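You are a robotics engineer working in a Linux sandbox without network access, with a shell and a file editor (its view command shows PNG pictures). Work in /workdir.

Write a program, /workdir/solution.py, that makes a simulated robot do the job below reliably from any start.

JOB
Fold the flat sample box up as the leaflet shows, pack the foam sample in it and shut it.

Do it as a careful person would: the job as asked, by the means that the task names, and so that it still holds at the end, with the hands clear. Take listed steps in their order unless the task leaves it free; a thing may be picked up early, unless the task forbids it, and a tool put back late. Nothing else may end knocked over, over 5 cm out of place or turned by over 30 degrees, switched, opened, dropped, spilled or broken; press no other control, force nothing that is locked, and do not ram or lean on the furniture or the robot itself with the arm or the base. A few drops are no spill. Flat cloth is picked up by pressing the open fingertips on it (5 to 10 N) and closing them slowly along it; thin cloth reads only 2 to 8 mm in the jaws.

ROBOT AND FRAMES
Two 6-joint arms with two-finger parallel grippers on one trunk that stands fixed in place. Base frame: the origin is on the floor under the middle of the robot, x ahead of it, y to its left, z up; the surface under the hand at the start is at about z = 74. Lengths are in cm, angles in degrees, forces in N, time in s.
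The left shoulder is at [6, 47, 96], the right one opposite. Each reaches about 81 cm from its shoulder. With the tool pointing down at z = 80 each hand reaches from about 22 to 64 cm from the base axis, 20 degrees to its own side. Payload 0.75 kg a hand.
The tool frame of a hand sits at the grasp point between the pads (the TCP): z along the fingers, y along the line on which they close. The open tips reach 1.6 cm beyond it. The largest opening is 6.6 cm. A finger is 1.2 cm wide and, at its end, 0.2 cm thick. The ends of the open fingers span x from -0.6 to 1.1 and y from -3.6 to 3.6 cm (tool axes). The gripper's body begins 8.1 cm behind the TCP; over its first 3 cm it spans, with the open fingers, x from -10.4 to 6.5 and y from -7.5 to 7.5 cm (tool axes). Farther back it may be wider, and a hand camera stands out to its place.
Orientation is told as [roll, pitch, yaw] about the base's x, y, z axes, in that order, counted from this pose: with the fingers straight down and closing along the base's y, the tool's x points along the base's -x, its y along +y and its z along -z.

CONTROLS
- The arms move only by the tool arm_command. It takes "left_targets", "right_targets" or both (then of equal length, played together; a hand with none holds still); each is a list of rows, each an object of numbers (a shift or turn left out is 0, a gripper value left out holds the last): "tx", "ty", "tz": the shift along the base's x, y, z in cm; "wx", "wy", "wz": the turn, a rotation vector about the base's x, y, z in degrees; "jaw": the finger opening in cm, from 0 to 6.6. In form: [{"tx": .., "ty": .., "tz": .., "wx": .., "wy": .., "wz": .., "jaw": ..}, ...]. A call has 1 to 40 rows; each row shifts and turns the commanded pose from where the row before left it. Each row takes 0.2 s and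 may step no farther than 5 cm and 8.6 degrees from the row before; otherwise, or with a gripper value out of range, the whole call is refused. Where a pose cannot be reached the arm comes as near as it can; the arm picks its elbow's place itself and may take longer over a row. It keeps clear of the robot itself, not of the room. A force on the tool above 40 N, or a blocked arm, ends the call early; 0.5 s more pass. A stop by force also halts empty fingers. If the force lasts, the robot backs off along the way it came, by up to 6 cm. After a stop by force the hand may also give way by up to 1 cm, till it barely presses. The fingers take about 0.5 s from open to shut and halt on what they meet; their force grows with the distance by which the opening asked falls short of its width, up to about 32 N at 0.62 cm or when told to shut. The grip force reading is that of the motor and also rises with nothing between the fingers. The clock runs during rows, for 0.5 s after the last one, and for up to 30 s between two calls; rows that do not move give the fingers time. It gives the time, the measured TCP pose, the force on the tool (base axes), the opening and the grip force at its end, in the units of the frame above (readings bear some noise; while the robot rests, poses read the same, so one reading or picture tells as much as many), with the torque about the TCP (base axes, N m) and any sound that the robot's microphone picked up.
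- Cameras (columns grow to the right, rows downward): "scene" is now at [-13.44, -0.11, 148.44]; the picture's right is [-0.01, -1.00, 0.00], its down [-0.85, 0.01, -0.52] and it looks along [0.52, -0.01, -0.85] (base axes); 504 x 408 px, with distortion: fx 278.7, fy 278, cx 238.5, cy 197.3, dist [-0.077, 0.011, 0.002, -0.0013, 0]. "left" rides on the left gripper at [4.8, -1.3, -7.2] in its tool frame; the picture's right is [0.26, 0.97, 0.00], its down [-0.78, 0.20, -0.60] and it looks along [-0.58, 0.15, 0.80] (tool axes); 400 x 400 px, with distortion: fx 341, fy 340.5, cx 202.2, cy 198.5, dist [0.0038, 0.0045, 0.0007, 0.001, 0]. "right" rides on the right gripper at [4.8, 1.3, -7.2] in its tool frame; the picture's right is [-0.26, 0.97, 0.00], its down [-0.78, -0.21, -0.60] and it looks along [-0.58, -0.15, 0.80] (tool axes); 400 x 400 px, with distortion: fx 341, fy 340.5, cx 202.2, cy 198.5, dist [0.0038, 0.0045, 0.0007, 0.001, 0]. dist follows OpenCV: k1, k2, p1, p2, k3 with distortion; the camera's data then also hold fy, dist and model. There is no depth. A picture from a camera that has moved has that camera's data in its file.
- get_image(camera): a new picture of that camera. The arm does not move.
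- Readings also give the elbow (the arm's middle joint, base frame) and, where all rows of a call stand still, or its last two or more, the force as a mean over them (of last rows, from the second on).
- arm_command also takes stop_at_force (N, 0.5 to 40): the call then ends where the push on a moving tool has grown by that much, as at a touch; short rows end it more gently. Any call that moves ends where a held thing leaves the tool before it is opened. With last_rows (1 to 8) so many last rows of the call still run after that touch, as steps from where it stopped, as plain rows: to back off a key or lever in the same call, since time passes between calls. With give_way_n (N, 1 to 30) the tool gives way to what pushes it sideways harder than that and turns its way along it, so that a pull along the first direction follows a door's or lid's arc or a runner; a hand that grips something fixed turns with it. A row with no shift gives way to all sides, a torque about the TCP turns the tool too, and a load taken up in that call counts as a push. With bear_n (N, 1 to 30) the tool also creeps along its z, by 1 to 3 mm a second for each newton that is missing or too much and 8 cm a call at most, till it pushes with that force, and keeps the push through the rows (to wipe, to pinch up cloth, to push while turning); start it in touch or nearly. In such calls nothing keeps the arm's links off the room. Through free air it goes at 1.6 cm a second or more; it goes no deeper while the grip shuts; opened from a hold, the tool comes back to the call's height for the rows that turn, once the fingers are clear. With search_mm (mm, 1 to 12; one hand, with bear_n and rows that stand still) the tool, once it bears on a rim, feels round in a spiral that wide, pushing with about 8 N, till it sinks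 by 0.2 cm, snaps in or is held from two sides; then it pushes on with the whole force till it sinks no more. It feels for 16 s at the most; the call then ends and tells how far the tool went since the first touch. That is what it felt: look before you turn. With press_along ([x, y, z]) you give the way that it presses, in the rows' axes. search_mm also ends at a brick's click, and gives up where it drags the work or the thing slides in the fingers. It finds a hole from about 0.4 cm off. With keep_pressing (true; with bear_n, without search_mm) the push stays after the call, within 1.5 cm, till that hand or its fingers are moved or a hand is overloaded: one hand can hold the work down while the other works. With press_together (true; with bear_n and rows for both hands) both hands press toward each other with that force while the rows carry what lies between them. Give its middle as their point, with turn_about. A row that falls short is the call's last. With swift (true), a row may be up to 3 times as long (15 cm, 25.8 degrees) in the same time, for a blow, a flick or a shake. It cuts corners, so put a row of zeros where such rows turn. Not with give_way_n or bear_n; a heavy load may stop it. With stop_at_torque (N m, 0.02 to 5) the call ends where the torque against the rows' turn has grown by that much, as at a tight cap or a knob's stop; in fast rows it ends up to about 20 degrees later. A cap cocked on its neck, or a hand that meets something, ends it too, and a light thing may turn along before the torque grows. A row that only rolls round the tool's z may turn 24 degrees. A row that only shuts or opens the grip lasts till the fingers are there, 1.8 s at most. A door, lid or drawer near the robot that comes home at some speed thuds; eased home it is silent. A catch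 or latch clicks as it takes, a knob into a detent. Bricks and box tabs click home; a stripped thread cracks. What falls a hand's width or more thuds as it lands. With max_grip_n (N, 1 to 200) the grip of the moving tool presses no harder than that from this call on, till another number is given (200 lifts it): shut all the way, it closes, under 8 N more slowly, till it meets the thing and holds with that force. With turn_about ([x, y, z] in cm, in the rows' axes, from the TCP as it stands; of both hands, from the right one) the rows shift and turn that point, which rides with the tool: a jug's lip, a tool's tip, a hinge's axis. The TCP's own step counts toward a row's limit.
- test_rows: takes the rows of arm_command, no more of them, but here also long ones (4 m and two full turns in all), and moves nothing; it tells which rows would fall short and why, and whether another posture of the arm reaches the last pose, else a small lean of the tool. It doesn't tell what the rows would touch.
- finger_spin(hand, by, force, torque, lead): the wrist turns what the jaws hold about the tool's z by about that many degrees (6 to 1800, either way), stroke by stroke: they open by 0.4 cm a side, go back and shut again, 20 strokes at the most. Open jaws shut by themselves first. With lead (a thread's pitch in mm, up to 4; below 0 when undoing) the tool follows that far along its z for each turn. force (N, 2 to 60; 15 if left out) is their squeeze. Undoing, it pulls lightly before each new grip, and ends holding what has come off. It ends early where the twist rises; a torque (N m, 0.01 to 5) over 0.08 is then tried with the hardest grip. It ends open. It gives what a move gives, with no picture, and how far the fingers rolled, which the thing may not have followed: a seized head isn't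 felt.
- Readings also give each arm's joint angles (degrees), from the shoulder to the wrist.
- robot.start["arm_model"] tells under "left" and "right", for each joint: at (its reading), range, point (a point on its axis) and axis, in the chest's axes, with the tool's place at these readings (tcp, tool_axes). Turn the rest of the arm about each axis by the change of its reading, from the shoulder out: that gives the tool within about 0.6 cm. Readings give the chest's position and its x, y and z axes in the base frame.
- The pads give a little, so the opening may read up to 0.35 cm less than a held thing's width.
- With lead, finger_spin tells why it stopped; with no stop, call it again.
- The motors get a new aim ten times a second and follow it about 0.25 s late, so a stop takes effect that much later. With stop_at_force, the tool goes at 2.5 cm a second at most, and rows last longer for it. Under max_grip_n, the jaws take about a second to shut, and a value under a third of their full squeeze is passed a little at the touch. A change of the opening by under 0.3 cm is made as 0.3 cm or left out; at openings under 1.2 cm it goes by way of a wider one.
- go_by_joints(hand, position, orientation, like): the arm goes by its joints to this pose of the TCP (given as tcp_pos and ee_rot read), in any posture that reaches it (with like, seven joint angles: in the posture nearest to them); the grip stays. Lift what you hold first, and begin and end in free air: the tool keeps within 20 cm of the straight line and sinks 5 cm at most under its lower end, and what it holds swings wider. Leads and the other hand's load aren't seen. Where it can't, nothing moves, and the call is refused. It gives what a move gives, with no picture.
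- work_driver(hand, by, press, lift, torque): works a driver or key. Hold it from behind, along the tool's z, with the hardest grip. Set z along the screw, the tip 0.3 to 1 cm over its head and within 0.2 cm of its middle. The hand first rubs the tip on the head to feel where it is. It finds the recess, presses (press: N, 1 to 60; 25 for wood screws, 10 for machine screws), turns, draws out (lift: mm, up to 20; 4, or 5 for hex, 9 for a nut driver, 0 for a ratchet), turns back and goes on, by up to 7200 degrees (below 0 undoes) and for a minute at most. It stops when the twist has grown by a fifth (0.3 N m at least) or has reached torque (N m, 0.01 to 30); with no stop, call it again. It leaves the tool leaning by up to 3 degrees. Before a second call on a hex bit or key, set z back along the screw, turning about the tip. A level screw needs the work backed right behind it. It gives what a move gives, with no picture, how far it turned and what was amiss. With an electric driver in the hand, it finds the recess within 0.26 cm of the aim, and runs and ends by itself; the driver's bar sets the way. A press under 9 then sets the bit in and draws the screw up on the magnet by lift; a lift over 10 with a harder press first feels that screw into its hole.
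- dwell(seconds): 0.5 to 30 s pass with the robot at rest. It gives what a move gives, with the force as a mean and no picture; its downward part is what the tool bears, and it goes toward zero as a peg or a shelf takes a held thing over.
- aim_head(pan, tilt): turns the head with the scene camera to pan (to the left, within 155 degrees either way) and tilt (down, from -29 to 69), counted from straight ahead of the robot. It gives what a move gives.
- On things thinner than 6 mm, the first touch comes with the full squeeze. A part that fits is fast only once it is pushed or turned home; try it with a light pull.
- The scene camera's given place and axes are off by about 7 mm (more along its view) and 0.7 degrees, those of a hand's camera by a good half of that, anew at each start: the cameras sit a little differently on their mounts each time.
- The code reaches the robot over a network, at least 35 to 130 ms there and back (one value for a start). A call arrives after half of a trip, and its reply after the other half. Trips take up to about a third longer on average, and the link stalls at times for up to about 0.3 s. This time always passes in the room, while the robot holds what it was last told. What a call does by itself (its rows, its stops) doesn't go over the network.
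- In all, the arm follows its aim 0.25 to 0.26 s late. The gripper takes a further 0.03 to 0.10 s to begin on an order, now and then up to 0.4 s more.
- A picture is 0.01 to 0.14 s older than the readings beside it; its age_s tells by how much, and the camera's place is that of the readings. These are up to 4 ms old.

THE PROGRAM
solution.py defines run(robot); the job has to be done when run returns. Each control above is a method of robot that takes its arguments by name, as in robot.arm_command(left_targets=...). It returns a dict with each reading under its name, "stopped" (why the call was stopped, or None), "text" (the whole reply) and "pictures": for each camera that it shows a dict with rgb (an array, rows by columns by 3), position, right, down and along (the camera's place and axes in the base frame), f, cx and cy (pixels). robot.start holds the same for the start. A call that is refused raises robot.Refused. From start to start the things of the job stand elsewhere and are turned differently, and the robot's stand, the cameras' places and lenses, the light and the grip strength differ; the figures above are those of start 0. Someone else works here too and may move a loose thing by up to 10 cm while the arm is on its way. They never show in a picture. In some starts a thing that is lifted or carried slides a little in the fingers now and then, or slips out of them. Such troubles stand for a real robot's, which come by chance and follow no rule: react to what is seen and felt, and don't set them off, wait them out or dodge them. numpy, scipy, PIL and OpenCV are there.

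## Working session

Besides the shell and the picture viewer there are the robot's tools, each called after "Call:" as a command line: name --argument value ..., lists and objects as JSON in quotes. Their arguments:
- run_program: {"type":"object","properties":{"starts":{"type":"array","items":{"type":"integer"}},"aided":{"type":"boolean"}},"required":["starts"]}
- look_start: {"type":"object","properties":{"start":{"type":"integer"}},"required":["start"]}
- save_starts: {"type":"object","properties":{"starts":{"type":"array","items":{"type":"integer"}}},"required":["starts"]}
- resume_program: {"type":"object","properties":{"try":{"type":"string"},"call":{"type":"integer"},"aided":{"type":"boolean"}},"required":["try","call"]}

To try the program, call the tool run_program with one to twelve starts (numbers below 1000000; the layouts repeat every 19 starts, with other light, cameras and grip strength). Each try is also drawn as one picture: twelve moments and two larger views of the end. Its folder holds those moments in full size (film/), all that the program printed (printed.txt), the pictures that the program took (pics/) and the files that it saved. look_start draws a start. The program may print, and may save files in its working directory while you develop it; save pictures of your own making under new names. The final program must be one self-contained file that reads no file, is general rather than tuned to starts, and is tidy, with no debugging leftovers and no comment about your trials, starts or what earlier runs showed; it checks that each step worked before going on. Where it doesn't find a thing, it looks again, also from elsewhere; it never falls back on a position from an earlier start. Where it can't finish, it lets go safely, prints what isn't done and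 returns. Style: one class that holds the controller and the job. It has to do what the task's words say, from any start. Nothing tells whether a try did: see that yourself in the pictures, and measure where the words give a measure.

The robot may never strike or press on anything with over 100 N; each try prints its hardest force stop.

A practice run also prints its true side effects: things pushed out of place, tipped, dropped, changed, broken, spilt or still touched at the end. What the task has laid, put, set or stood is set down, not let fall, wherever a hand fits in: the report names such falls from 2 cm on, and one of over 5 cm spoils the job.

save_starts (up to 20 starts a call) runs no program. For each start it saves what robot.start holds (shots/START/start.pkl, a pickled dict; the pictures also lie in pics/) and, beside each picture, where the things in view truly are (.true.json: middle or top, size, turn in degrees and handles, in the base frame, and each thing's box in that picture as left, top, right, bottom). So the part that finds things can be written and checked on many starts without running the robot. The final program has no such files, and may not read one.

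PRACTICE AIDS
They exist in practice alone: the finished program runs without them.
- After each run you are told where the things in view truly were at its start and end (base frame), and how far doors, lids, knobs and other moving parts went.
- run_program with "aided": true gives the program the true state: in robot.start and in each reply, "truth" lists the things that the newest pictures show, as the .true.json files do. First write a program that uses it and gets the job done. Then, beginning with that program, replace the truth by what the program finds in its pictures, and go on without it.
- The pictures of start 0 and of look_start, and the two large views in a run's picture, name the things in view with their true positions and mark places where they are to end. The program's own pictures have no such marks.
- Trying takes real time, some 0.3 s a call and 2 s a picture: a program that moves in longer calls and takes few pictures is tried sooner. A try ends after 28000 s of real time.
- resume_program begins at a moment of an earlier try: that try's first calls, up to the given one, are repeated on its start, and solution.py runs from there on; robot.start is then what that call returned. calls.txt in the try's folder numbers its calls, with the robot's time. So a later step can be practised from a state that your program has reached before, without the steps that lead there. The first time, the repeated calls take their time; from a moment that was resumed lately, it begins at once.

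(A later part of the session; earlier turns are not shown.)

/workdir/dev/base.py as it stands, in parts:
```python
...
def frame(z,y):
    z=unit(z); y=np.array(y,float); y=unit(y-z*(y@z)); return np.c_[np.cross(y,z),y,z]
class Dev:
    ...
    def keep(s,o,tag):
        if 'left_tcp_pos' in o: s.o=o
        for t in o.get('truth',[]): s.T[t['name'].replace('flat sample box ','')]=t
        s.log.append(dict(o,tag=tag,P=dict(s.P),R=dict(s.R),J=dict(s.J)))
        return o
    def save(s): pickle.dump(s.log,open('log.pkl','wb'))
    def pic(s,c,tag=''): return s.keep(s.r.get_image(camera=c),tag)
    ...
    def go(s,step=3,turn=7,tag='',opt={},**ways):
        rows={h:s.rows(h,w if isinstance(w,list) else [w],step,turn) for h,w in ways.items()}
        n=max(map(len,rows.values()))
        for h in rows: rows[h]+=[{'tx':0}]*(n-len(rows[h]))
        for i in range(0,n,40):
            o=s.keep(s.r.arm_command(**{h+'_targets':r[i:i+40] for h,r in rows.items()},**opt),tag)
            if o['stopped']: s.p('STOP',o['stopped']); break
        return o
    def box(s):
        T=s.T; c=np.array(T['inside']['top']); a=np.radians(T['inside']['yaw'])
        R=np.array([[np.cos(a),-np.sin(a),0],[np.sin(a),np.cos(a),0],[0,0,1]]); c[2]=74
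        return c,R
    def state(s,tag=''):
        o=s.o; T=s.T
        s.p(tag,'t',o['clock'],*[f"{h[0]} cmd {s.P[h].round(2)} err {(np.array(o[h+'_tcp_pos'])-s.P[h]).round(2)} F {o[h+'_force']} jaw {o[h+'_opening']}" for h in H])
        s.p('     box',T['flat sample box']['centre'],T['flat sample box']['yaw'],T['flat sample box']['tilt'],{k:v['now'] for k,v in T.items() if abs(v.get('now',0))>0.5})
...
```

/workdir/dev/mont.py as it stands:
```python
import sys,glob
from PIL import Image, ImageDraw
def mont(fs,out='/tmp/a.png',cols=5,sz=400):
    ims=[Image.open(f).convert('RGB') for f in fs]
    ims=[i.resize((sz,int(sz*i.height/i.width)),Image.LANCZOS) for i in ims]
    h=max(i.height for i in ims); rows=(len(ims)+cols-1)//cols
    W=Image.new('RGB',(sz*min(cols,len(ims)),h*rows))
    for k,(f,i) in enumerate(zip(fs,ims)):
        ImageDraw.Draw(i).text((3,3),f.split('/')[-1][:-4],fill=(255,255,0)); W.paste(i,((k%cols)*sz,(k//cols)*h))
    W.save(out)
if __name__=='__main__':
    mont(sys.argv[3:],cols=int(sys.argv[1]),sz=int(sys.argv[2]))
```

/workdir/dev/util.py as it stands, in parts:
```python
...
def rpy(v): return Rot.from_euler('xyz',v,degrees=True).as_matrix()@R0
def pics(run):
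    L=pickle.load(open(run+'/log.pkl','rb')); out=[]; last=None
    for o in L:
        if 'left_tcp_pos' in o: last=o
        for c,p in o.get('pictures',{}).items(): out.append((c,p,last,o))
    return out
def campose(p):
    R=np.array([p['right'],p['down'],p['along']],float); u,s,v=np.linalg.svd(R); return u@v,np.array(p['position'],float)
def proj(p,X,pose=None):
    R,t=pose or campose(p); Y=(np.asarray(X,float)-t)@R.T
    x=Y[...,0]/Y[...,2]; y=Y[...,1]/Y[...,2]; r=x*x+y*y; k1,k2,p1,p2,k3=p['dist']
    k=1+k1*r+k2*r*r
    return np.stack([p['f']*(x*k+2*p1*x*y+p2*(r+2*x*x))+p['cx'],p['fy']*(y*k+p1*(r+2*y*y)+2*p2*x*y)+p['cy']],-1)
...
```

View /tmp/a.png

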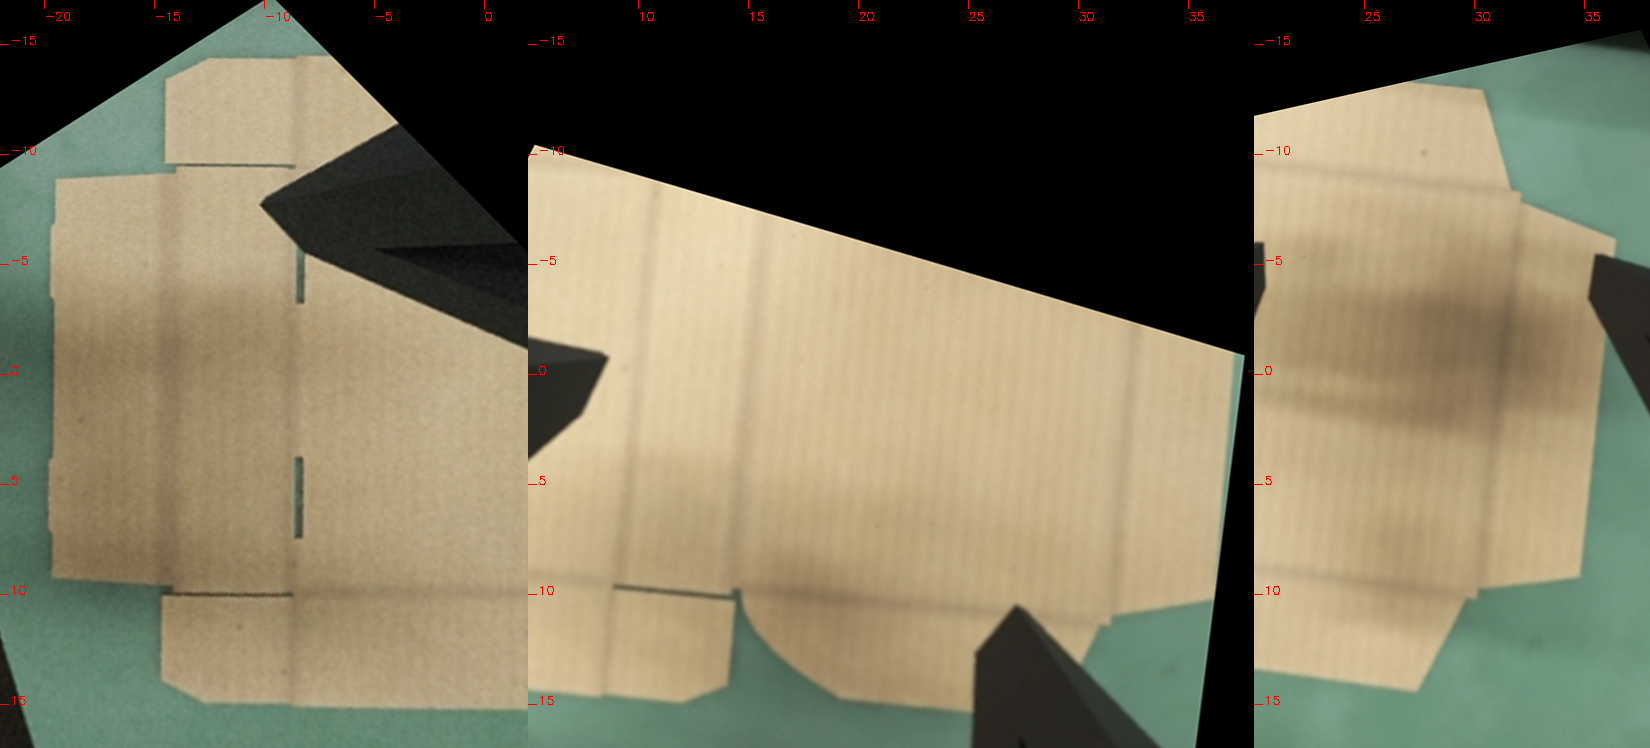

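```bash
cd /workdir; cat > dev/ba.py <<'E'
import sys; sys.path.insert(0,'/workdir/dev')
from util import *
from PIL import Image
from scipy.optimize import least_squares
from scipy.ndimage import map_coordinates, gaussian_filter
ps=pics('/workdir/runs/003_start9')
a=np.radians(2.0); B=np.array([[np.cos(a),-np.sin(a),0],[np.sin(a),np.cos(a),0],[0,0,1]]); c=np.array([35.4,13.55,74.15])
V=np.array([(0,-19.8),(3.6,-19.8),(3.6,-19.95),(7,-19.95),(7,-19.8),(9,-19.8),(9.35,-14.6),(9.8,-14.7),(13.6,-14.7),(14.6,-12.8),(14.6,-8.8),(14.75,-8.8),(14.75,8.6),(14.6,8.6),(14.6,12.3),(13.6,14.2),(9.8,14.2),(9.5,14.4),(10.9,14.9),(12.3,16.3),(13.8,19),(13.8,28.2),(9.6,30.6),(9.6,31.2),(9.2,31.2),(7.8,35.9),(0,35.9)],float)
segs=[i for i in range(len(V)-1) if np.linalg.norm(V[i+1]-V[i])>0.8]
idx=[4,5,6,7,8,9,12,13,14,3]
def pose(p,x):
    R,t=campose(p); R=R@B; t=B.T@(t-c)
    return R@Rot.from_rotvec(x[:3]*0.02).as_matrix(),t+x[3:]
def samples(V):
    P=[];N=[];I=[]
    for sg in (1,-1):
        for i in segs:
            d=V[i+1]-V[i]; L=np.linalg.norm(d); n=max(2,int(L/0.4))
            for f in np.linspace(0.25/L,1-0.25/L,n): I.append((sg,i,f))
    return np.array(I)
I=samples(V)
def pts(V,I):
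    i=I[:,1].astype(int); P=V[i]+(V[i+1]-V[i])*I[:,2:3]; d=V[i+1]-V[i]; N=np.c_[d[:,1],-d[:,0]]/np.linalg.norm(d,axis=1)[:,None]
    S=np.c_[I[:,0],np.ones(len(I))]; z=np.zeros((len(I),1))
    return np.c_[P*S,z],np.c_[N*S,z]
def meas(p,x,V,w):
    im=p['rgb'].astype(float); g=gaussian_filter(im[...,0]-im[...,1],0.6); br=im.sum(2)
    P,N=pts(V,I); ps_=pose(p,x); u=proj(p,P,ps_); T=np.c_[-N[:,1],N[:,0],N[:,2]]
    t=proj(p,P+0.01*T,ps_)-u; t/=np.linalg.norm(t,axis=1)[:,None]; n=np.c_[t[:,1],-t[:,0]]
    n*=np.sign(((proj(p,P+0.01*N,ps_)-u)*n).sum(1))[:,None]
    s=np.arange(-w-3,w+3.01,0.5); Q=u[:,None]+s[None,:,None]*n[:,None]
    v=map_coordinates(g,[Q[...,1],Q[...,0]],order=1,cval=np.nan)
    ins,out=v[:,:-12],v[:,12:]; d=v[:,4:-8]-v[:,8:-4]; d=np.where((ins>12)&(out<-12),d,-1); d=np.nan_to_num(d,nan=-1)
    k=d.argmax(1); ok=d.max(1)>5; r=np.arange(len(k))
    mid=(ins[r,k]+out[r,k])/2; e=np.zeros(len(k))
    for j in np.where(ok)[0]:
        seg=v[j,k[j]:k[j]+13]; f=np.clip((seg-out[j,k[j]])/(ins[j,k[j]]-out[j,k[j]]),0,1); e[j]=s[k[j]]+(f.sum()-0.5)*0.5
    depth=(P-ps_[1])@ps_[0][2]; ok&=depth>3
    return ok,u+e[:,None]*n,n
X=np.zeros((len(idx),6)); X[:6,2]=0
for it,(w,free) in enumerate([(30,0),(20,0),(12,0),(8,0),(6,1),(4,1),(3,1),(3,1)]):
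    M=[meas(ps[i][1],X[k],V,w if i!=3 else min(w,6)) for k,i in enumerate(idx)]
    V0=V.copy()
    def res(z):
        Xz=z[:X.size].reshape(X.shape); Vz=V0+(z[X.size:].reshape(V.shape) if free else 0)
        P,N=pts(Vz,I); r=[]
        for k,i in enumerate(idx):
            ok,q,n=M[k]; r.append(((proj(ps[i][1],P[ok],pose(ps[i][1],Xz[k]))-q[ok])*n[ok]).sum(1))
        r.append(Xz.ravel()*0.5)
        if free:
            r.append(z[X.size:]*3); r.append([100*(Vz[0,0]),100*Vz[-1,0],200*((Vz[11,0]+Vz[12,0])/2-14.78),200*(Vz[11,0]-Vz[12,0]),200*(Vz[0,1]-Vz[1,1]),200*(Vz[-1,1]-Vz[-2,1]),100*(Vz[1,1]+19.85)])
        return np.concatenate(r)
    z=np.r_[X.ravel(),np.zeros(V.size if free else 0)]
    s=least_squares(res,z,loss='soft_l1',f_scale=0.5,max_nfev=25); X=s.x[:X.size].reshape(X.shape)
    if free: V=V0+s.x[X.size:].reshape(V.shape)
    print(w,np.median(abs(s.fun)),[m[0].sum() for m in M])
print(V.T); print(np.c_[np.degrees(X[:,:3]*0.02),X[:,3:]])
def rect(k,xr,yr,s):
    p=ps[idx[k]][1]
    xs=np.arange(xr[0],xr[1],1/s); ys=np.arange(yr[0],yr[1],1/s)
    Y,Xx=np.meshgrid(ys,xs); W=np.stack([Xx,Y,0*Xx],-1)
    uv=proj(p,W,pose(p,X[k])).astype(np.float32)
    im=cv2.remap(p['rgb'],uv[...,0],uv[...,1],cv2.INTER_CUBIC)
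    for y in range(-25,40,1):
        if yr[0]<y<yr[1]: u=int((y-yr[0])*s); cv2.line(im,(u,0),(u,8),(255,0,0)); cv2.putText(im,str(y),(u-5,20),0,0.35,(255,0,0))
    for x in range(-25,40,1):
        if xr[0]<x<xr[1]: u=int((x-xr[0])*s); cv2.line(im,(0,u),(8,u),(255,0,0)); cv2.putText(im,str(x),(10,u+4),0,0.35,(255,0,0))
    for v in V: cv2.circle(im,(int((v[1]-yr[0])*s),int((v[0]-xr[0])*s)),2,(0,0,255),-1)
    return im
A=np.hstack([rect(7,(2,16),(-21,-7),45),rect(3,(2,16),(7,21),45),rect(4,(2,16),(25,37),45)])
Image.fromarray(A).save('/tmp/a.png')
E
python3 dev/ba.py
```

```text
30 0.26343712382115725 [np.int64(122), np.int64(110), np.int64(77), np.int64(75), np.int64(110), np.int64(79), np.int64(198), np.int64(94), np.int64(40), np.int64(279)]
20 0.26653397893196284 [np.int64(114), np.int64(111), np.int64(76), np.int64(74), np.int64(114), np.int64(83), np.int64(201), np.int64(97), np.int64(40), np.int64(280)]
12 0.2516409592696526 [np.int64(119), np.int64(112), np.int64(80), np.int64(77), np.int64(112), np.int64(82), np.int64(201), np.int64(97), np.int64(38), np.int64(280)]
8 0.24826680529945824 [np.int64(119), np.int64(112), np.int64(81), np.int64(77), np.int64(112), np.int64(82), np.int64(201), np.int64(97), np.int64(38), np.int64(280)]
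6 0.1220173085496381 [np.int64(119), np.int64(112), np.int64(81), np.int64(77), np.int64(113), np.int64(82), np.int64(201), np.int64(97), np.int64(38), np.int64(280)]
4 0.06718135543013616 [np.int64(117), np.int64(111), np.int64(81), np.int64(77), np.int64(114), np.int64(84), np.int64(201), np.int64(97), np.int64(40), np.int64(282)]
3 0.0569999818146244 [np.int64(120), np.int64(112), np.int64(80), np.int64(77), np.int64(114), np.int64(84), np.int64(201), np.int64(97), np.int64(40), np.int64(283)]
3 0.05339861175143584 [np.int64(119), np.int64(112), np.int64(80), np.int64(77), np.int64(114), np.int64(84), np.int64(201), np.int64(97), np.int64(40), np.int64(283)]
[[ -0.     3.6    3.6    7.     7.     9.07   9.38   9.81  13.62  14.63  14.64  14.78  14.78  14.64  14.65  13.64   9.79   9.49  10.81  12.17  13.74  13.74   9.67   9.6    8.86   7.65  -0.  ]
 [-19.85 -19.85 -20.05 -20.04 -19.85 -19.85 -14.6  -14.9  -14.9  -12.88  -8.8   -8.8    8.6    8.6   12.2   14.24  14.22  14.42  14.95  16.41  19.27  28.88  30.51  31.2   31.02  35.58  35.58]]
[[ 0.77 -0.89 -5.51 -0.15 -0.7   0.04]
 [ 1.58 -0.19 -5.77 -0.33 -0.29  0.07]
 [ 1.59 -1.   -5.55 -0.37 -0.07  0.16]
 [ 1.55 -0.17 -5.86 -0.47 -0.14 -0.13]
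 [ 1.55 -0.64 -6.37 -0.05 -0.51  0.23]
 [ 1.5  -0.62 -6.43 -0.05 -0.57  0.24]
 [ 0.33 -0.38 -0.48  0.04 -0.12  0.05]
 [ 0.11 -0.56 -0.64  0.16 -0.18  0.12]
 [ 0.53 -0.52 -0.63  0.13 -0.01  0.2 ]
 [-0.28 -0.54 -0.62  1.3  -0.87 -0.13]]
```

View /tmp/a.png

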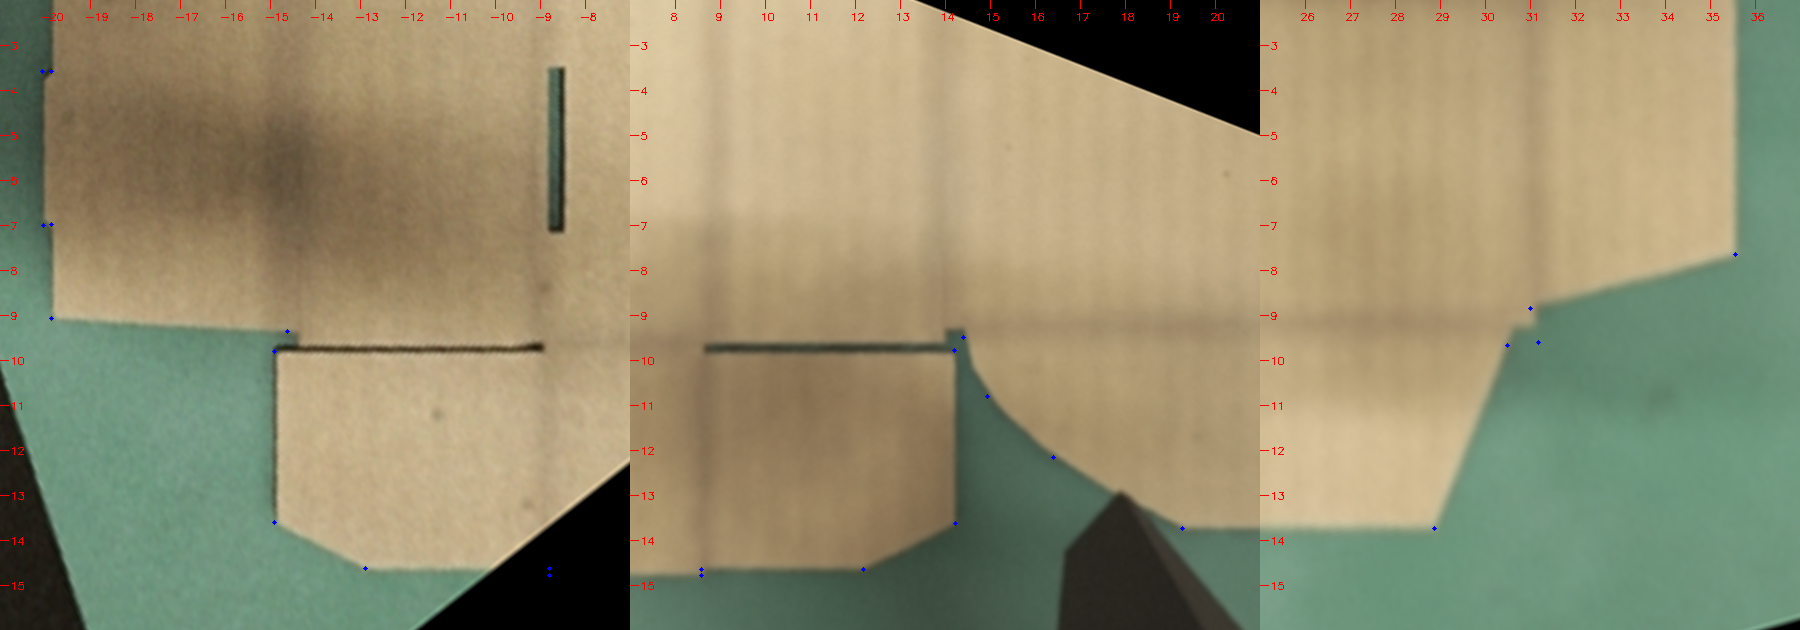

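```bash
cd /workdir
cat > dev/e2.py <<'E'
def main(d):
    c,B=d.box()
    def pose(tip,z,y,fy=0):
        R=B@frame(z,y); return (c+B@np.array(tip,float)-R@np.array([0.25,fy,1.6]),R)
    zr=(0.15,0.5,-0.85); yr=(-1,0,0)
    zl=(-0.15,-0.45,-0.88); yl=(1,0,0)
    d.go(right=pose((0,-6,8),zr,(-1,0,-0.17)),left=pose((17,5,8),zl,yl,3.3)); d.pic('scene'); d.pic('left'); d.state()
    for z in (2,1,0.5,0,-0.5):
        d.go(step=1,right=pose((0,-6,z),zr,(-1,0,-0.17)),left=pose((17,5,z+0.3),zl,yl,3.3)); d.state('down')
    d.pic('left')
    for x in (15.5,15,14.5,14,13.6):
        d.go(step=0.5,left=pose((x,5,-0.2),zl,yl,3.3)); d.state('push')
    d.pic('left')
    for a in (5,10,20,30,45,60,75,90):
        r=4.0; t=np.radians(a)
        d.go(step=0.3,left=pose((9.62+r*np.cos(t),5,r*np.sin(t)),zl,yl,3.3)); d.state('arc %d'%a)
        if a in (20,45,90): d.pic('left')
    d.pic('scene')
    for x in (9,8,7,6):
        d.go(step=0.5,left=pose((x,5,3.0),zl,yl,3.3)); d.state('over')
        d.go(step=1,left=pose((13.5,5,3.0),zl,yl,3.3)); d.state('back')
    d.r.dwell(seconds=10); d.pic('scene'); d.state()
E
cat dev/base.py dev/e2.py > solution.py
```

```text
(no output)
```

Call:
run_program --starts '[9]' --aided true

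```text
start 9: the program ran to its end; ended at 54 s after 37 calls; force stops 0; side effects: sample box is still touched; picture: runs/004_start9/film.png
truly, at the start (base frame, cm): flat sample box middle [35.4, 13.5, 74.1], turned 2.0 degrees; foam sample middle [39.8, -20.0, 75.7], turned -135.0 degrees; flat sample box inside top [35.4, 13.6, 74.2], turned 2.0 degrees; flat sample box inner wall middle [36.0, -3.7, 74.1], turned to -0.0 degrees (shut 90.0, open 0.0); flat sample box wall top middle [35.9, -0.9, 74.1], turned to -0.0 degrees (shut 90.0, open 0.0); flat sample box front wall middle [35.8, 1.9, 74.1], turned to -0.0 degrees (shut 90.0, open 0.0); flat sample box left side middle [23.2, 13.1, 74.1], turned to 0.0 degrees (shut 90.0, open 0.0); flat sample box left front ear middle [23.6, 1.5, 74.1], turned to -0.0 degrees (shut 90.0, open 0.0); flat sample box back wall middle [35.0, 25.1, 74.1], turned to -0.0 degrees (shut 90.0, open 0.0); flat sample box left back ear middle [22.9, 24.6, 74.1], turned to 0.0 degrees (shut 90.0, open 0.0); flat sample box right front ear middle [48.0, 2.3, 74.1], turned to -0.0 degrees (shut 90.0, open 0.0); flat sample box right side middle [47.6, 13.9, 74.1], turned to 0.0 degrees (shut 90.0, open 0.0); flat sample box right back ear middle [47.2, 25.4, 74.1], turned to 0.0 degrees (shut 90.0, open 0.0); flat sample box lid middle [34.7, 36.3, 74.1], turned to 0.0 degrees (shut 90.0, open 0.0); flat sample box left lid wing middle [23.4, 36.3, 74.1], turned to 0.0 degrees (shut 90.0, open 0.0); flat sample box right lid wing middle [46.0, 37.0, 74.1], turned to 0.0 degrees (shut 90.0, open 0.0)
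truly, at the end (base frame, cm): flat sample box middle [35.1, 14.2, 74.1], turned 5.0 degrees; foam sample middle [39.8, -20.0, 75.7], turned -135.0 degrees; flat sample box inside top [35.1, 14.3, 74.2], turned 5.0 degrees; flat sample box front wall middle [36.0, 2.7, 74.1], turned to 0.0 degrees (shut 90.0, open 0.0); flat sample box right side middle [47.3, 15.2, 74.1], turned to 0.0 degrees (shut 90.0, open 0.0); flat sample box wall top middle [36.3, -0.1, 74.1], turned to -0.0 degrees (shut 90.0, open 0.0); flat sample box right back ear middle [46.3, 26.7, 74.1], turned to 0.1 degrees (shut 90.0, open 0.0); flat sample box inner wall middle [36.5, -2.9, 74.1], turned to -0.0 degrees (shut 90.0, open 0.0); flat sample box left front ear middle [23.9, 1.6, 74.1], turned to 0.0 degrees (shut 90.0, open 0.0); flat sample box left side middle [23.0, 13.3, 74.1], turned to 0.1 degrees (shut 90.0, open 0.0); flat sample box right front ear middle [48.2, 3.6, 74.1], turned to 0.0 degrees (shut 90.0, open 0.0); flat sample box back wall middle [34.2, 25.8, 74.1], turned to 0.0 degrees (shut 90.0, open 0.0); leaflet for the sample box middle [64.5, 18.8, 87.3], turned -87.0 degrees; flat sample box right lid wing middle [44.6, 38.2, 74.1], turned to 0.0 degrees (shut 90.0, open 0.0); flat sample box left back ear middle [22.1, 24.7, 74.1], turned to 0.0 degrees (shut 90.0, open 0.0); flat sample box lid middle [33.3, 36.9, 74.1], turned to -0.0 degrees (shut 90.0, open 0.0)
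truly, parts that move: flat sample box inner wall turns from 90 (shut) to 0 (open) degrees: -0 at the start, -0 to -0 on the way, -0 at the end; flat sample box wall top turns from 90 (shut) to 0 (open) degrees: -0 at the start, -0 to -0 on the way, -0 at the end; flat sample box front wall turns from 90 (shut) to 0 (open) degrees: -0 at the start, -0 to -0 on the way, 0 at the end; flat sample box left side turns from 90 (shut) to 0 (open) degrees: 0 at the start, 0 to 0.1 on the way, 0.1 at the end; flat sample box left front ear turns from 90 (shut) to 0 (open) degrees: -0 at the start, -0 to -0 on the way, 0 at the end; flat sample box back wall turns from 90 (shut) to 0 (open) degrees: -0 at the start, -0 to 0.1 on the way, 0 at the end; flat sample box left back ear turns from 90 (shut) to 0 (open) degrees: 0 at the start, 0 to 0 on the way, 0 at the end; flat sample box right front ear turns from 90 (shut) to 0 (open) degrees: -0 at the start, -0 to -0 on the way, 0 at the end
```

```bash
cd /workdir; head -32 runs/004_start9/out.txt | cut -c1-190 | sed 's/jaw 6.6[0-9]*//g'; python3 dev/mont.py 4 400 $(ls runs/004_start9/pics/*.png | tail -n +4 | head -5) runs/004_start9/film/0[357]*
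```

```text
 t 3.6 l cmd [49.17 19.81 83.96] err [-0.51  0.2   0.01] F [-10.5, 3.2, 1.6]  r cmd [35.37  7.01 83.49] err [-0.53 -0.45  0.01] F [-6.2, -10.3, 1.6] 
     box [35.4, 13.5, 74.1] 2.0 0 {}
down t 5.5 l cmd [49.17 19.81 78.26] err [-0.27  0.15  0.29] F [2.2, -0.3, 3.8]  r cmd [35.37  7.01 77.49] err [-0.3  -0.07  0.46] F [-0.2, 2.0, 2.7] 
     box [35.4, 13.5, 74.1] 2.0 0 {}
down t 6.3 l cmd [49.17 19.81 77.26] err [-0.27  0.16  0.3 ] F [1.0, -0.3, 2.3]  r cmd [35.37  7.01 76.49] err [-0.32 -0.12  0.43] F [0.1, -0.6, 2.7] 
     box [35.4, 13.5, 74.1] 2.0 0 {}
down t 7.1 l cmd [49.17 19.81 76.76] err [-0.34  0.2   0.2 ] F [-0.6, 0.2, 3.4]  r cmd [35.37  7.01 75.99] err [-0.3  -0.1   0.67] F [-2.2, -3.9, 6.1] 
     box [35.4, 13.5, 74.1] 2.0 0 {}
down t 7.9 l cmd [49.17 19.81 76.26] err [-0.33  0.17  0.27] F [-1.4, 0.6, 3.0]  r cmd [35.37  7.01 75.49] err [-0.22  0.    1.13] F [-1.9, -2.7, 9.8] 
     box [35.5, 13.7, 74.1] 2.0 0 {}
down t 8.7 l cmd [49.17 19.81 75.76] err [-0.36  0.2   0.29] F [-3.1, 1.7, 5.1] jaw 6.57 r cmd [35.37  7.01 74.99] err [-0.18  0.11  1.65] F [-5.0, -9.2, 13.2] 
     box [35.5, 13.8, 74.1] 2.0 0 {}
push t 10.0 l cmd [47.67 19.76 75.76] err [0.54 0.37 0.24] F [15.7, -4.1, 4.1]  r cmd [35.37  7.01 74.99] err [-0.16  0.13  1.65] F [-5.3, -8.1, 14.6] 
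     box [35.5, 13.8, 74.1] 2.0 0 {}
push t 11.1 l cmd [47.17 19.74 75.76] err [0.6  0.46 0.23] F [15.0, -3.2, 3.2]  r cmd [35.37  7.01 74.99] err [-0.16  0.14  1.65] F [-4.3, -7.9, 13.5] 
     box [35.6, 13.8, 74.1] 2.0 0 {}
push t 12.1 l cmd [46.67 19.72 75.76] err [0.64 0.51 0.25] F [15.6, -2.8, 2.8]  r cmd [35.37  7.01 74.99] err [-0.15  0.14  1.65] F [-5.7, -8.1, 13.6] 
     box [35.6, 13.8, 74.1] 2.0 0 {}
push t 13.1 l cmd [46.17 19.7  75.76] err [0.77 0.53 0.23] F [16.0, -2.1, 4.4]  r cmd [35.37  7.01 74.99] err [-0.15  0.15  1.65] F [-3.8, -8.1, 14.4] 
     box [35.6, 13.8, 74.1] 2.0 0 {}
push t 13.9 l cmd [45.77 19.69 75.76] err [0.83 0.58 0.24] F [15.8, -2.2, 2.5]  r cmd [35.37  7.01 74.99] err [-0.15  0.16  1.65] F [-4.6, -6.3, 13.9] 
     box [35.5, 13.8, 74.1] 2.0 0 {}
arc 5 t 15.0 l cmd [45.78 19.69 76.31] err [ 0.65  0.72 -0.3 ] F [13.7, -0.2, -0.2]  r cmd [35.37  7.01 74.99] err [-0.19  0.19  1.66] F [-3.8, -6.3, 13.0] 
     box [35.4, 13.9, 74.1] 2.0 0 {}
arc 10 t 16.0 l cmd [45.73 19.69 76.66] err [ 0.63  0.8  -0.61] F [16.3, -0.9, -3.6]  r cmd [35.37  7.01 74.99] err [-0.21  0.21  1.66] F [-4.7, -7.3, 13.9] 
     box [35.4, 13.9, 74.1] 3.0 0 {}
arc 20 t 17.1 l cmd [45.55 19.68 77.33] err [ 0.44  1.05 -1.11] F [15.8, 0.3, -6.9]  r cmd [35.37  7.01 74.99] err [-0.32  0.29  1.65] F [-5.3, -5.5, 13.9] 
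     box [35.1, 14.1, 74.1] 4.0 0 {'right side': 1.3}
arc 30 t 18.4 l cmd [45.26 19.67 77.96] err [-0.59  0.49 -1.42] F [9.3, -3.9, -6.0]  r cmd [35.37  7.01 74.99] err [-0.33  0.32  1.65] F [-4.2, -4.7, 12.2] 
     box [35.0, 14.1, 74.1] 5.0 0 {}
arc 45 t 19.8 l cmd [44.62 19.65 78.79] err [-0.52  0.5  -1.42] F [8.8, -2.7, -6.0]  r cmd [35.37  7.01 74.99] err [-0.32  0.33  1.64] F [-4.7, -6.2, 14.6] 
     box [35.0, 14.1, 74.1] 5.0 0 {}
```

View /tmp/a.png

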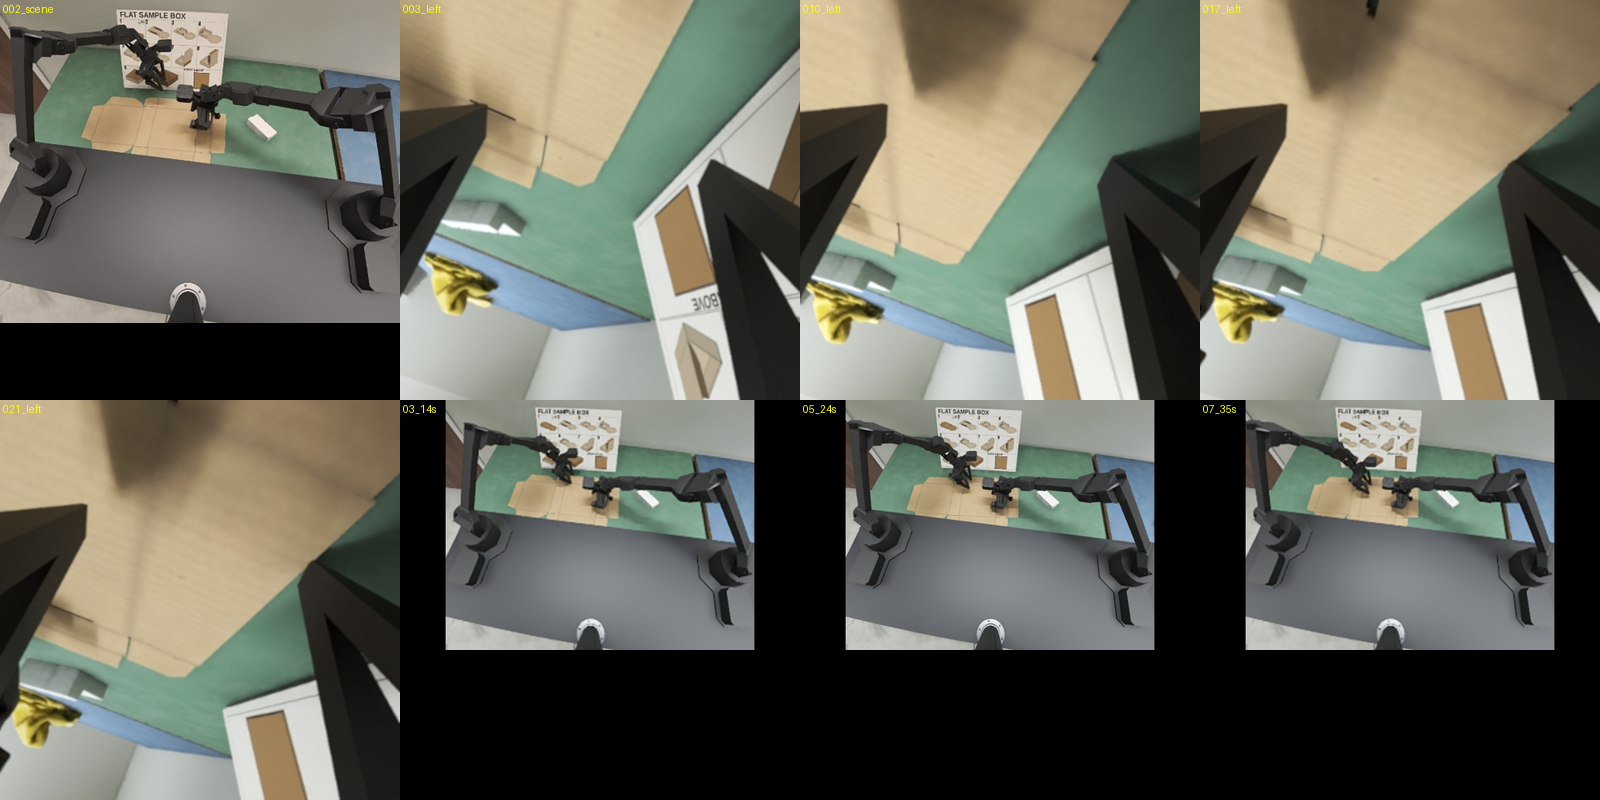

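```bash
cd /workdir; cat > dev/kin.py <<'E'
import numpy as np
from scipy.spatial.transform import Rotation as Rot
class Kin:
    def __init__(s,start,h):
        m=start['arm_model'][h]; k=[0,1,3,4,5,6]
        s.at=np.radians(np.array(m['at'])[k]); s.rng=np.radians(np.array(m['range'])[k])
        s.pt=np.array(m['point'])[k]+[0,0,96.]; s.ax=np.array(m['axis'])[k]; s.ax/=np.linalg.norm(s.ax,axis=1)[:,None]
        s.tcp=np.array(m['tcp'])+[0,0,96.]; u,_,v=np.linalg.svd(np.array(m['tool_axes']).T); s.R=u@v
    def fk(s,q,full=False):
        R=np.eye(3); t=np.zeros(3); A=[];P=[]
        for a,p,d in zip(s.ax,s.pt,q-s.at):
            A.append(R@a); P.append(R@p+t)
            K=np.array([[0,-a[2],a[1]],[a[2],0,-a[0]],[-a[1],a[0],0]]); Q=np.eye(3)+np.sin(d)*K+(1-np.cos(d))*K@K
            t=t+R@(p-Q@p); R=R@Q
        x=R@s.tcp+t
        if full:
            A=np.array(A);P=np.array(P); return x,R@s.R,np.r_[np.cross(A,x-P).T,A.T],P
        return x,R@s.R
    def ik(s,p,R,q):
        q=q.copy()
        for i in range(50):
            x,Rq,J,_=s.fk(q,True); e=np.r_[p-x,20*Rot.from_matrix(R@Rq.T).as_rotvec()]; J[3:]*=20
            if abs(e).max()<1e-3: break
            q+=np.clip(np.linalg.solve(J.T@J+0.5*np.eye(6),J.T@e),-.3,.3)
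        return q,np.linalg.norm(e)
def joints(o,h): return np.radians(np.array(o[h+'_joint angles'])[[0,1,3,4,5,6]])
E
python3 - <<'E'
import sys; sys.path.insert(0,'/workdir/dev')
from util import *; from kin import *
for run,h in (('003_start9','right'),('004_start9','left'),('004_start9','right')):
    L=pickle.load(open(f'/workdir/runs/{run}/log.pkl','rb')); K=Kin(L[0],h); qp=None; print(run,h)
    for o in L[:24 if run[2]=='4' and h=='left' else 12 if run[2]=='4' else 99]:
        if 'clock' not in o: continue
        q=joints(o,h); x,R,J,_=K.fk(q,True); qc,e=K.ik(o['P'][h],o['R'][h],q); qm,_=K.ik(np.array(o[h+'_tcp_pos']),rpy(o[h+'_ee_rot']),q)
        J[:3]/=100; tau=J.T@np.r_[o[h+'_force'],o[h+'_moment']]
        if qp is not None: print('%5.1f'%o['clock'],'move',np.degrees(qc-qp).round(1),'err',np.degrees(qm-qc),'tau',tau, 'fk',np.linalg.norm(x-o[h+'_tcp_pos']).round(2))
        qp=qc
E
```

```text
003_start9 right
  2.2 move [-25.4 -33.9  37.5   0.   -4.3 -25.3] err [-0.22  0.31 -0.73  0.27  0.29 -0.13] tau [-0.02 -0.03 -2.68 -0.05 -1.95  0.02] fk 0.04
  4.1 move [-0. -0.  0.  0. -0. -0.] err [-0.61  0.25 -0.63  0.31  0.33 -0.42] tau [ 0.03 -0.24 -2.58 -0.01 -1.67  0.01] fk 0.06
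  5.5 move [ 0. -0.  0. -0. -0. -0.] err [-0.64  0.27 -0.62  0.36  0.4  -0.46] tau [-0.11  0.23 -2.09 -0.06 -1.67  0.01] fk 0.01
  7.4 move [ 0.  0. -0.  0.  0.  0.] err [-0.65  0.2  -0.54  0.36  0.39 -0.47] tau [ 0.08 -0.07 -2.55  0.07 -1.73  0.04] fk 0.04
  8.9 move [0. 0. 0. 0. 0. 0.] err [-0.64  0.13 -0.42  0.36  0.34 -0.45] tau [ 0.32 -0.01 -2.01  0.19 -1.41 -0.  ] fk 0.03
 11.3 move [ 0.  0. -0. -0.  0.  0.] err [-0.66  0.13 -0.42  0.4   0.43 -0.48] tau [-0.04  0.45 -1.2  -0.02 -1.22  0.04] fk 0.03
 13.0 move [0. 0. 0. 0. 0. 0.] err [-0.67  0.1  -0.4   0.4   0.43 -0.49] tau [ 0.03  0.19 -1.29 -0.04 -1.08 -0.01] fk 0.02
 14.6 move [0. 0. 0. 0. 0. 0.] err [-0.69  0.05 -0.35  0.4   0.44 -0.51] tau [ 0.18  0.1  -1.25  0.13 -0.99  0.02] fk 0.02
 16.5 move [ 0. -0.  0. -0. -0.  0.] err [-0.7   0.03 -0.33  0.4   0.44 -0.52] tau [ 0.23  0.27 -0.99  0.16 -0.94  0.03] fk 0.04
 18.4 move [ 0.  0. -0.  0.  0.  0.] err [-0.71  0.   -0.32  0.4   0.46 -0.53] tau [ 0.01  0.12 -0.94 -0.01 -0.8   0.04] fk 0.04
 21.2 move [ 30.6  66.  -80.4   2.1  29.3 -18.7] err [-0.54 -0.98  1.65  1.06 -0.7   0.31] tau [ 0.15  1.92  3.5  -0.05  3.16  0.  ] fk 0.02
 22.9 move [ -1.1  -4.3  31.3  -0.5 -26.9  -2. ] err [-0.13  1.    0.55  1.1   0.05 -0.27] tau [ 0.08 -0.96 -3.91  0.21 -2.89  0.04] fk 0.01
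 24.5 move [ -1.8  -1.4  10.   -6.1 -14.4 -30.1] err [-0.31  1.69 -0.57  1.42  1.5  -0.44] tau [ 0.58 -0.72 -4.09  0.24 -2.94  0.01] fk 0.05
 26.2 move [ 0. -0.  0. -0. -0.  0.] err [-0.36  1.65 -0.11  1.37  0.97 -0.85] tau [ 0.4  -0.28 -3.97  0.13 -3.04  0.02] fk 0.02
 27.8 move [ 0. -0.  0. -0. -0.  0.] err [-0.38  1.61 -0.05  1.41  0.87 -0.88] tau [ 0.5   0.15 -3.05  0.14 -2.45  0.01] fk 0.05
 29.7 move [ 0. -0.  0. -0. -0.  0.] err [-0.36  1.51  0.21  1.31  0.66 -0.83] tau [ 0.35  0.18 -2.8   0.11 -2.35  0.05] fk 0.04
 32.0 move [-17.7 -36.   35.1  47.3 -25.8 -52.8] err [-0.52  1.76 -1.22 -0.21  2.34  0.01] tau [-1.42  0.52 -2.5   0.21 -2.01 -0.  ] fk 0.05
 34.8 move [-0.  0.  0.  0. -0. -0.] err [-0.57  1.59 -0.99  0.08  2.26 -0.1 ] tau [-0.57  0.78 -1.72  0.19 -1.48 -0.03] fk 0.04
 38.0 move [-0.  0. -0.  0.  0. -0.] err [-0.57  1.57 -0.95  0.09  2.25 -0.11] tau [-0.37  0.49 -1.56  0.23 -1.2  -0.06] fk 0.07
004_start9 left
  3.6 move [ -28.3   32.7   -1.    32.   -30.9 -133.9] err [-0.2  -0.04  0.23  0.21  1.43  0.18] tau [ 1.36  0.31  2.88 -0.32  1.92 -0.02] fk 0.04
  5.5 move [ 0.   6.1  1.   2.3 -5.9 -4.5] err [-0.31 -0.03 -0.37  0.13  1.84 -0.02] tau [-0.31 -1.98 -1.4   0.27 -0.01  0.  ] fk 0.07
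  6.3 move [ 0.   1.2 -0.   0.4 -0.9 -0.8] err [-0.34 -0.02 -0.39  0.11  1.93  0.07] tau [ 0.02 -1.12 -0.71  0.15  0.13 -0.03] fk 0.06
  7.1 move [ 0.   0.6 -0.   0.2 -0.5 -0.4] err [-0.34  0.06 -0.34  0.05  1.97  0.13] tau [ 0.21 -1.31 -0.33  0.17  0.51  0.01] fk 0.05
  7.9 move [ 0.   0.6 -0.1  0.2 -0.4 -0.4] err [-0.3  -0.06 -0.28  0.02  1.9   0.22] tau [ 0.3  -0.91  0.12  0.07  0.71 -0.02] fk 0.06
  8.7 move [-0.   0.6 -0.1  0.2 -0.4 -0.4] err [-0.33 -0.11 -0.2   0.03  1.95  0.26] tau [ 0.3  -1.6   0.29  0.01  1.08 -0.05] fk 0.01
 10.0 move [ 0.7 -2.1  4.4  1.1 -2.2 -1.1] err [-1.01  0.49 -1.22  0.55  1.52 -0.55] tau [-2.3  -5.4  -7.08  0.98 -3.   -0.24] fk 0.04
 11.1 move [ 0.2 -0.7  1.4  0.4 -0.7 -0.4] err [-1.14  0.49 -1.21  0.54  1.52 -0.59] tau [-2.58 -4.7  -6.49  0.79 -2.9  -0.15] fk 0.04
 12.1 move [ 0.3 -0.6  1.4  0.4 -0.7 -0.4] err [-1.18  0.4  -1.12  0.42  1.39 -0.45] tau [-2.89 -4.53 -6.55  0.69 -2.99 -0.15] fk 0.04
 13.1 move [ 0.3 -0.6  1.4  0.4 -0.7 -0.4] err [-1.25  0.52 -1.34  0.35  1.4  -0.43] tau [-3.31 -5.34 -7.02  0.72 -3.05 -0.16] fk 0.03
 13.9 move [ 0.2 -0.5  1.1  0.3 -0.5 -0.3] err [-1.37  0.49 -1.28  0.46  1.34 -0.64] tau [-3.19 -4.37 -6.53  0.61 -3.02 -0.17] fk 0.06
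 15.0 move [-0.  -0.7  0.1 -0.3  0.5  0.5] err [-1.33  0.89 -0.87  0.42  0.67 -0.72] tau [-3.74 -2.98 -5.34  0.2  -3.28 -0.1 ] fk 0.02
 16.0 move [ 0.  -0.5  0.2 -0.2  0.3  0.3] err [-1.35  1.27 -0.94  0.26  0.54 -0.38] tau [-4.24 -1.92 -5.61  0.15 -3.97 -0.01] fk 0.07
 17.1 move [ 0.1 -1.1  0.5 -0.3  0.4  0.5] err [-1.51  1.8  -0.8   0.11  0.58 -0.33] tau [-4.61 -0.07 -4.43 -0.2  -3.92  0.1 ] fk 0.05
 18.4 move [ 0.2 -1.2  0.8 -0.2  0.2  0.4] err [-0.55  2.09 -0.42  0.21  1.38 -0.37] tau [-1.08  0.55 -2.79  0.19 -2.37 -0.04] fk 0.03
 19.8 move [ 0.3 -1.9  1.6 -0.   0.   0.4] err [-0.61  2.15 -0.48  0.22  1.42 -0.41] tau [-1.41  0.8  -2.4   0.03 -2.22 -0.05] fk 0.04
 21.3 move [ 0.5 -1.8  2.1  0.2 -0.4  0.2] err [-0.5   1.96 -0.29  0.14  1.76 -0.26] tau [-1.1   0.67 -2.74  0.2  -1.92 -0.04] fk 0.04
004_start9 right
  3.6 move [  6.7  25.7   2.1  15.7 -57.9 -98.4] err [-0.24 -0.53  0.57  1.73  1.74 -1.61] tau [ 0.43  0.78  3.37 -0.21  2.2  -0.04] fk 0.05
  5.5 move [-0.   6.4  0.6  3.6 -6.7 -4.2] err [-0.31 -0.52 -0.11  2.33  1.82 -2.32] tau [ 0.82 -1.68 -1.21  0.12 -0.14 -0.08] fk 0.03
  6.3 move [-0.   1.2 -0.1  0.7 -1.  -0.8] err [-0.32 -0.6   0.11  2.47  1.7  -2.49] tau [-0.12 -1.34 -0.55  0.02  0.08 -0.03] fk 0.06
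  7.1 move [-0.   0.6 -0.1  0.4 -0.5 -0.4] err [-0.33 -0.87  0.17  2.41  1.82 -2.32] tau [ 0.19 -2.57 -0.27  0.06  0.57 -0.03] fk 0.07
  7.9 move [-0.   0.6 -0.1  0.4 -0.5 -0.4] err [-0.35 -1.36  0.3   2.52  1.74 -2.23] tau [ 0.45 -4.92 -1.81  0.26  0.27 -0.01] fk 0.05
  8.7 move [-0.   0.6 -0.1  0.4 -0.5 -0.4] err [-0.37 -1.91  0.41  2.8   1.85 -2.36] tau [ 0.28 -5.48 -0.4   0.25  1.31  0.05] fk 0.05
 10.0 move [-0. -0.  0.  0. -0. -0.] err [-0.36 -1.87  0.33  2.67  1.85 -2.14] tau [ 0.74 -6.55 -1.21  0.37  1.06  0.05] fk 0.09
 11.1 move [ 0.  0. -0. -0.  0.  0.] err [-0.38 -1.87  0.38  2.89  1.76 -2.34] tau [ 0.26 -6.01 -1.07  0.29  0.98  0.05] fk 0.03
```

```bash
cd /workdir; cat >> dev/base.py <<'E'
def bpose(d,tip,z,y,fy=0,box=None):
    c,B=box or d.box()
    R=B@frame(z,y); return (c+B@np.array(tip,float)-R@np.array([0.25,fy,1.6]),R)
def tipnow(d,h,fy=0):
    c,B=d.box(); R=rpy(d.o[h+'_ee_rot']); return B.T@(np.array(d.o[h+'_tcp_pos'])+R@np.array([0.25,fy,1.6])-c)
def brief(d,tag,h,fy=0):
    T=d.T; b=T['flat sample box']
    d.p(tag,'tip',tipnow(d,h,fy).round(2),'F',d.o[h+'_force'],'jaw',d.o[h+'_opening'],d.o[h+'_finger_force'],b['centre'],b['yaw'],b['tilt'],{k:v['now'] for k,v in T.items() if abs(v.get('now',0))>0.3})
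E
cat > dev/e2.py <<'E'
def main(d):
    bx=d.box()
    P=lambda *a: bpose(d,*a,box=bx)
    zr=(0.0,0.4,-0.9); yr=(-1,0,0)
    zl=(-0.3,-0.45,-0.85); yl=(1,0,0)
    d.go(right=P((0,-2,8),zr,yr),left=P((17,4,8),zl,yl,3.3)); d.pic('scene')
    d.go(step=1,right=P((0,-2,-2.5),zr,yr),left=P((17,4,-0.8),zl,yl,3.3)); brief(d,'hold','right')
    for x in (15,14,13.2):
        d.go(step=0.5,left=P((x,4,-0.8),zl,yl,3.3)); brief(d,'push','left',3.3)
    for z in (0,0.5,1,1.5,2,2.5,3,4):
        d.go(step=0.5,left=P((13.2-0.15*z,4,z),zl,yl,3.3)); brief(d,'up','left',3.3)
    d.pic('left')
    if d.T['right side']['now']<10: return
    for x,z in ((11.5,5),(10,5),(9,4.5)):
        d.go(step=0.5,left=P((x,4,z),zl,yl,3.3)); brief(d,'up','left',3.3)
        d.go(step=1,left=P((15,4,z),zl,yl,3.3)); brief(d,'back','left',3.3)
    d.pic('scene')
    for x,z in ((8,3.5),(7,3),(6,2.5),(5.5,1.5)):
        d.go(step=0.7,left=[P((12,4,3.5),zl,yl,3.3),P((9,4,3.5),zl,yl,3.3),P((x,4,z),zl,yl,3.3)]); brief(d,'over','left',3.3)
        d.go(step=1,left=[P((9,4,4.5),zl,yl,3.3),P((14,4,4.5),zl,yl,3.3)]); brief(d,'back','left',3.3)
    d.keep(d.r.dwell(seconds=20),''); d.pic('scene'); brief(d,'dwell','left',3.3)
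E
cat dev/base.py dev/e2.py > solution.py
```

```text
(no output)
```

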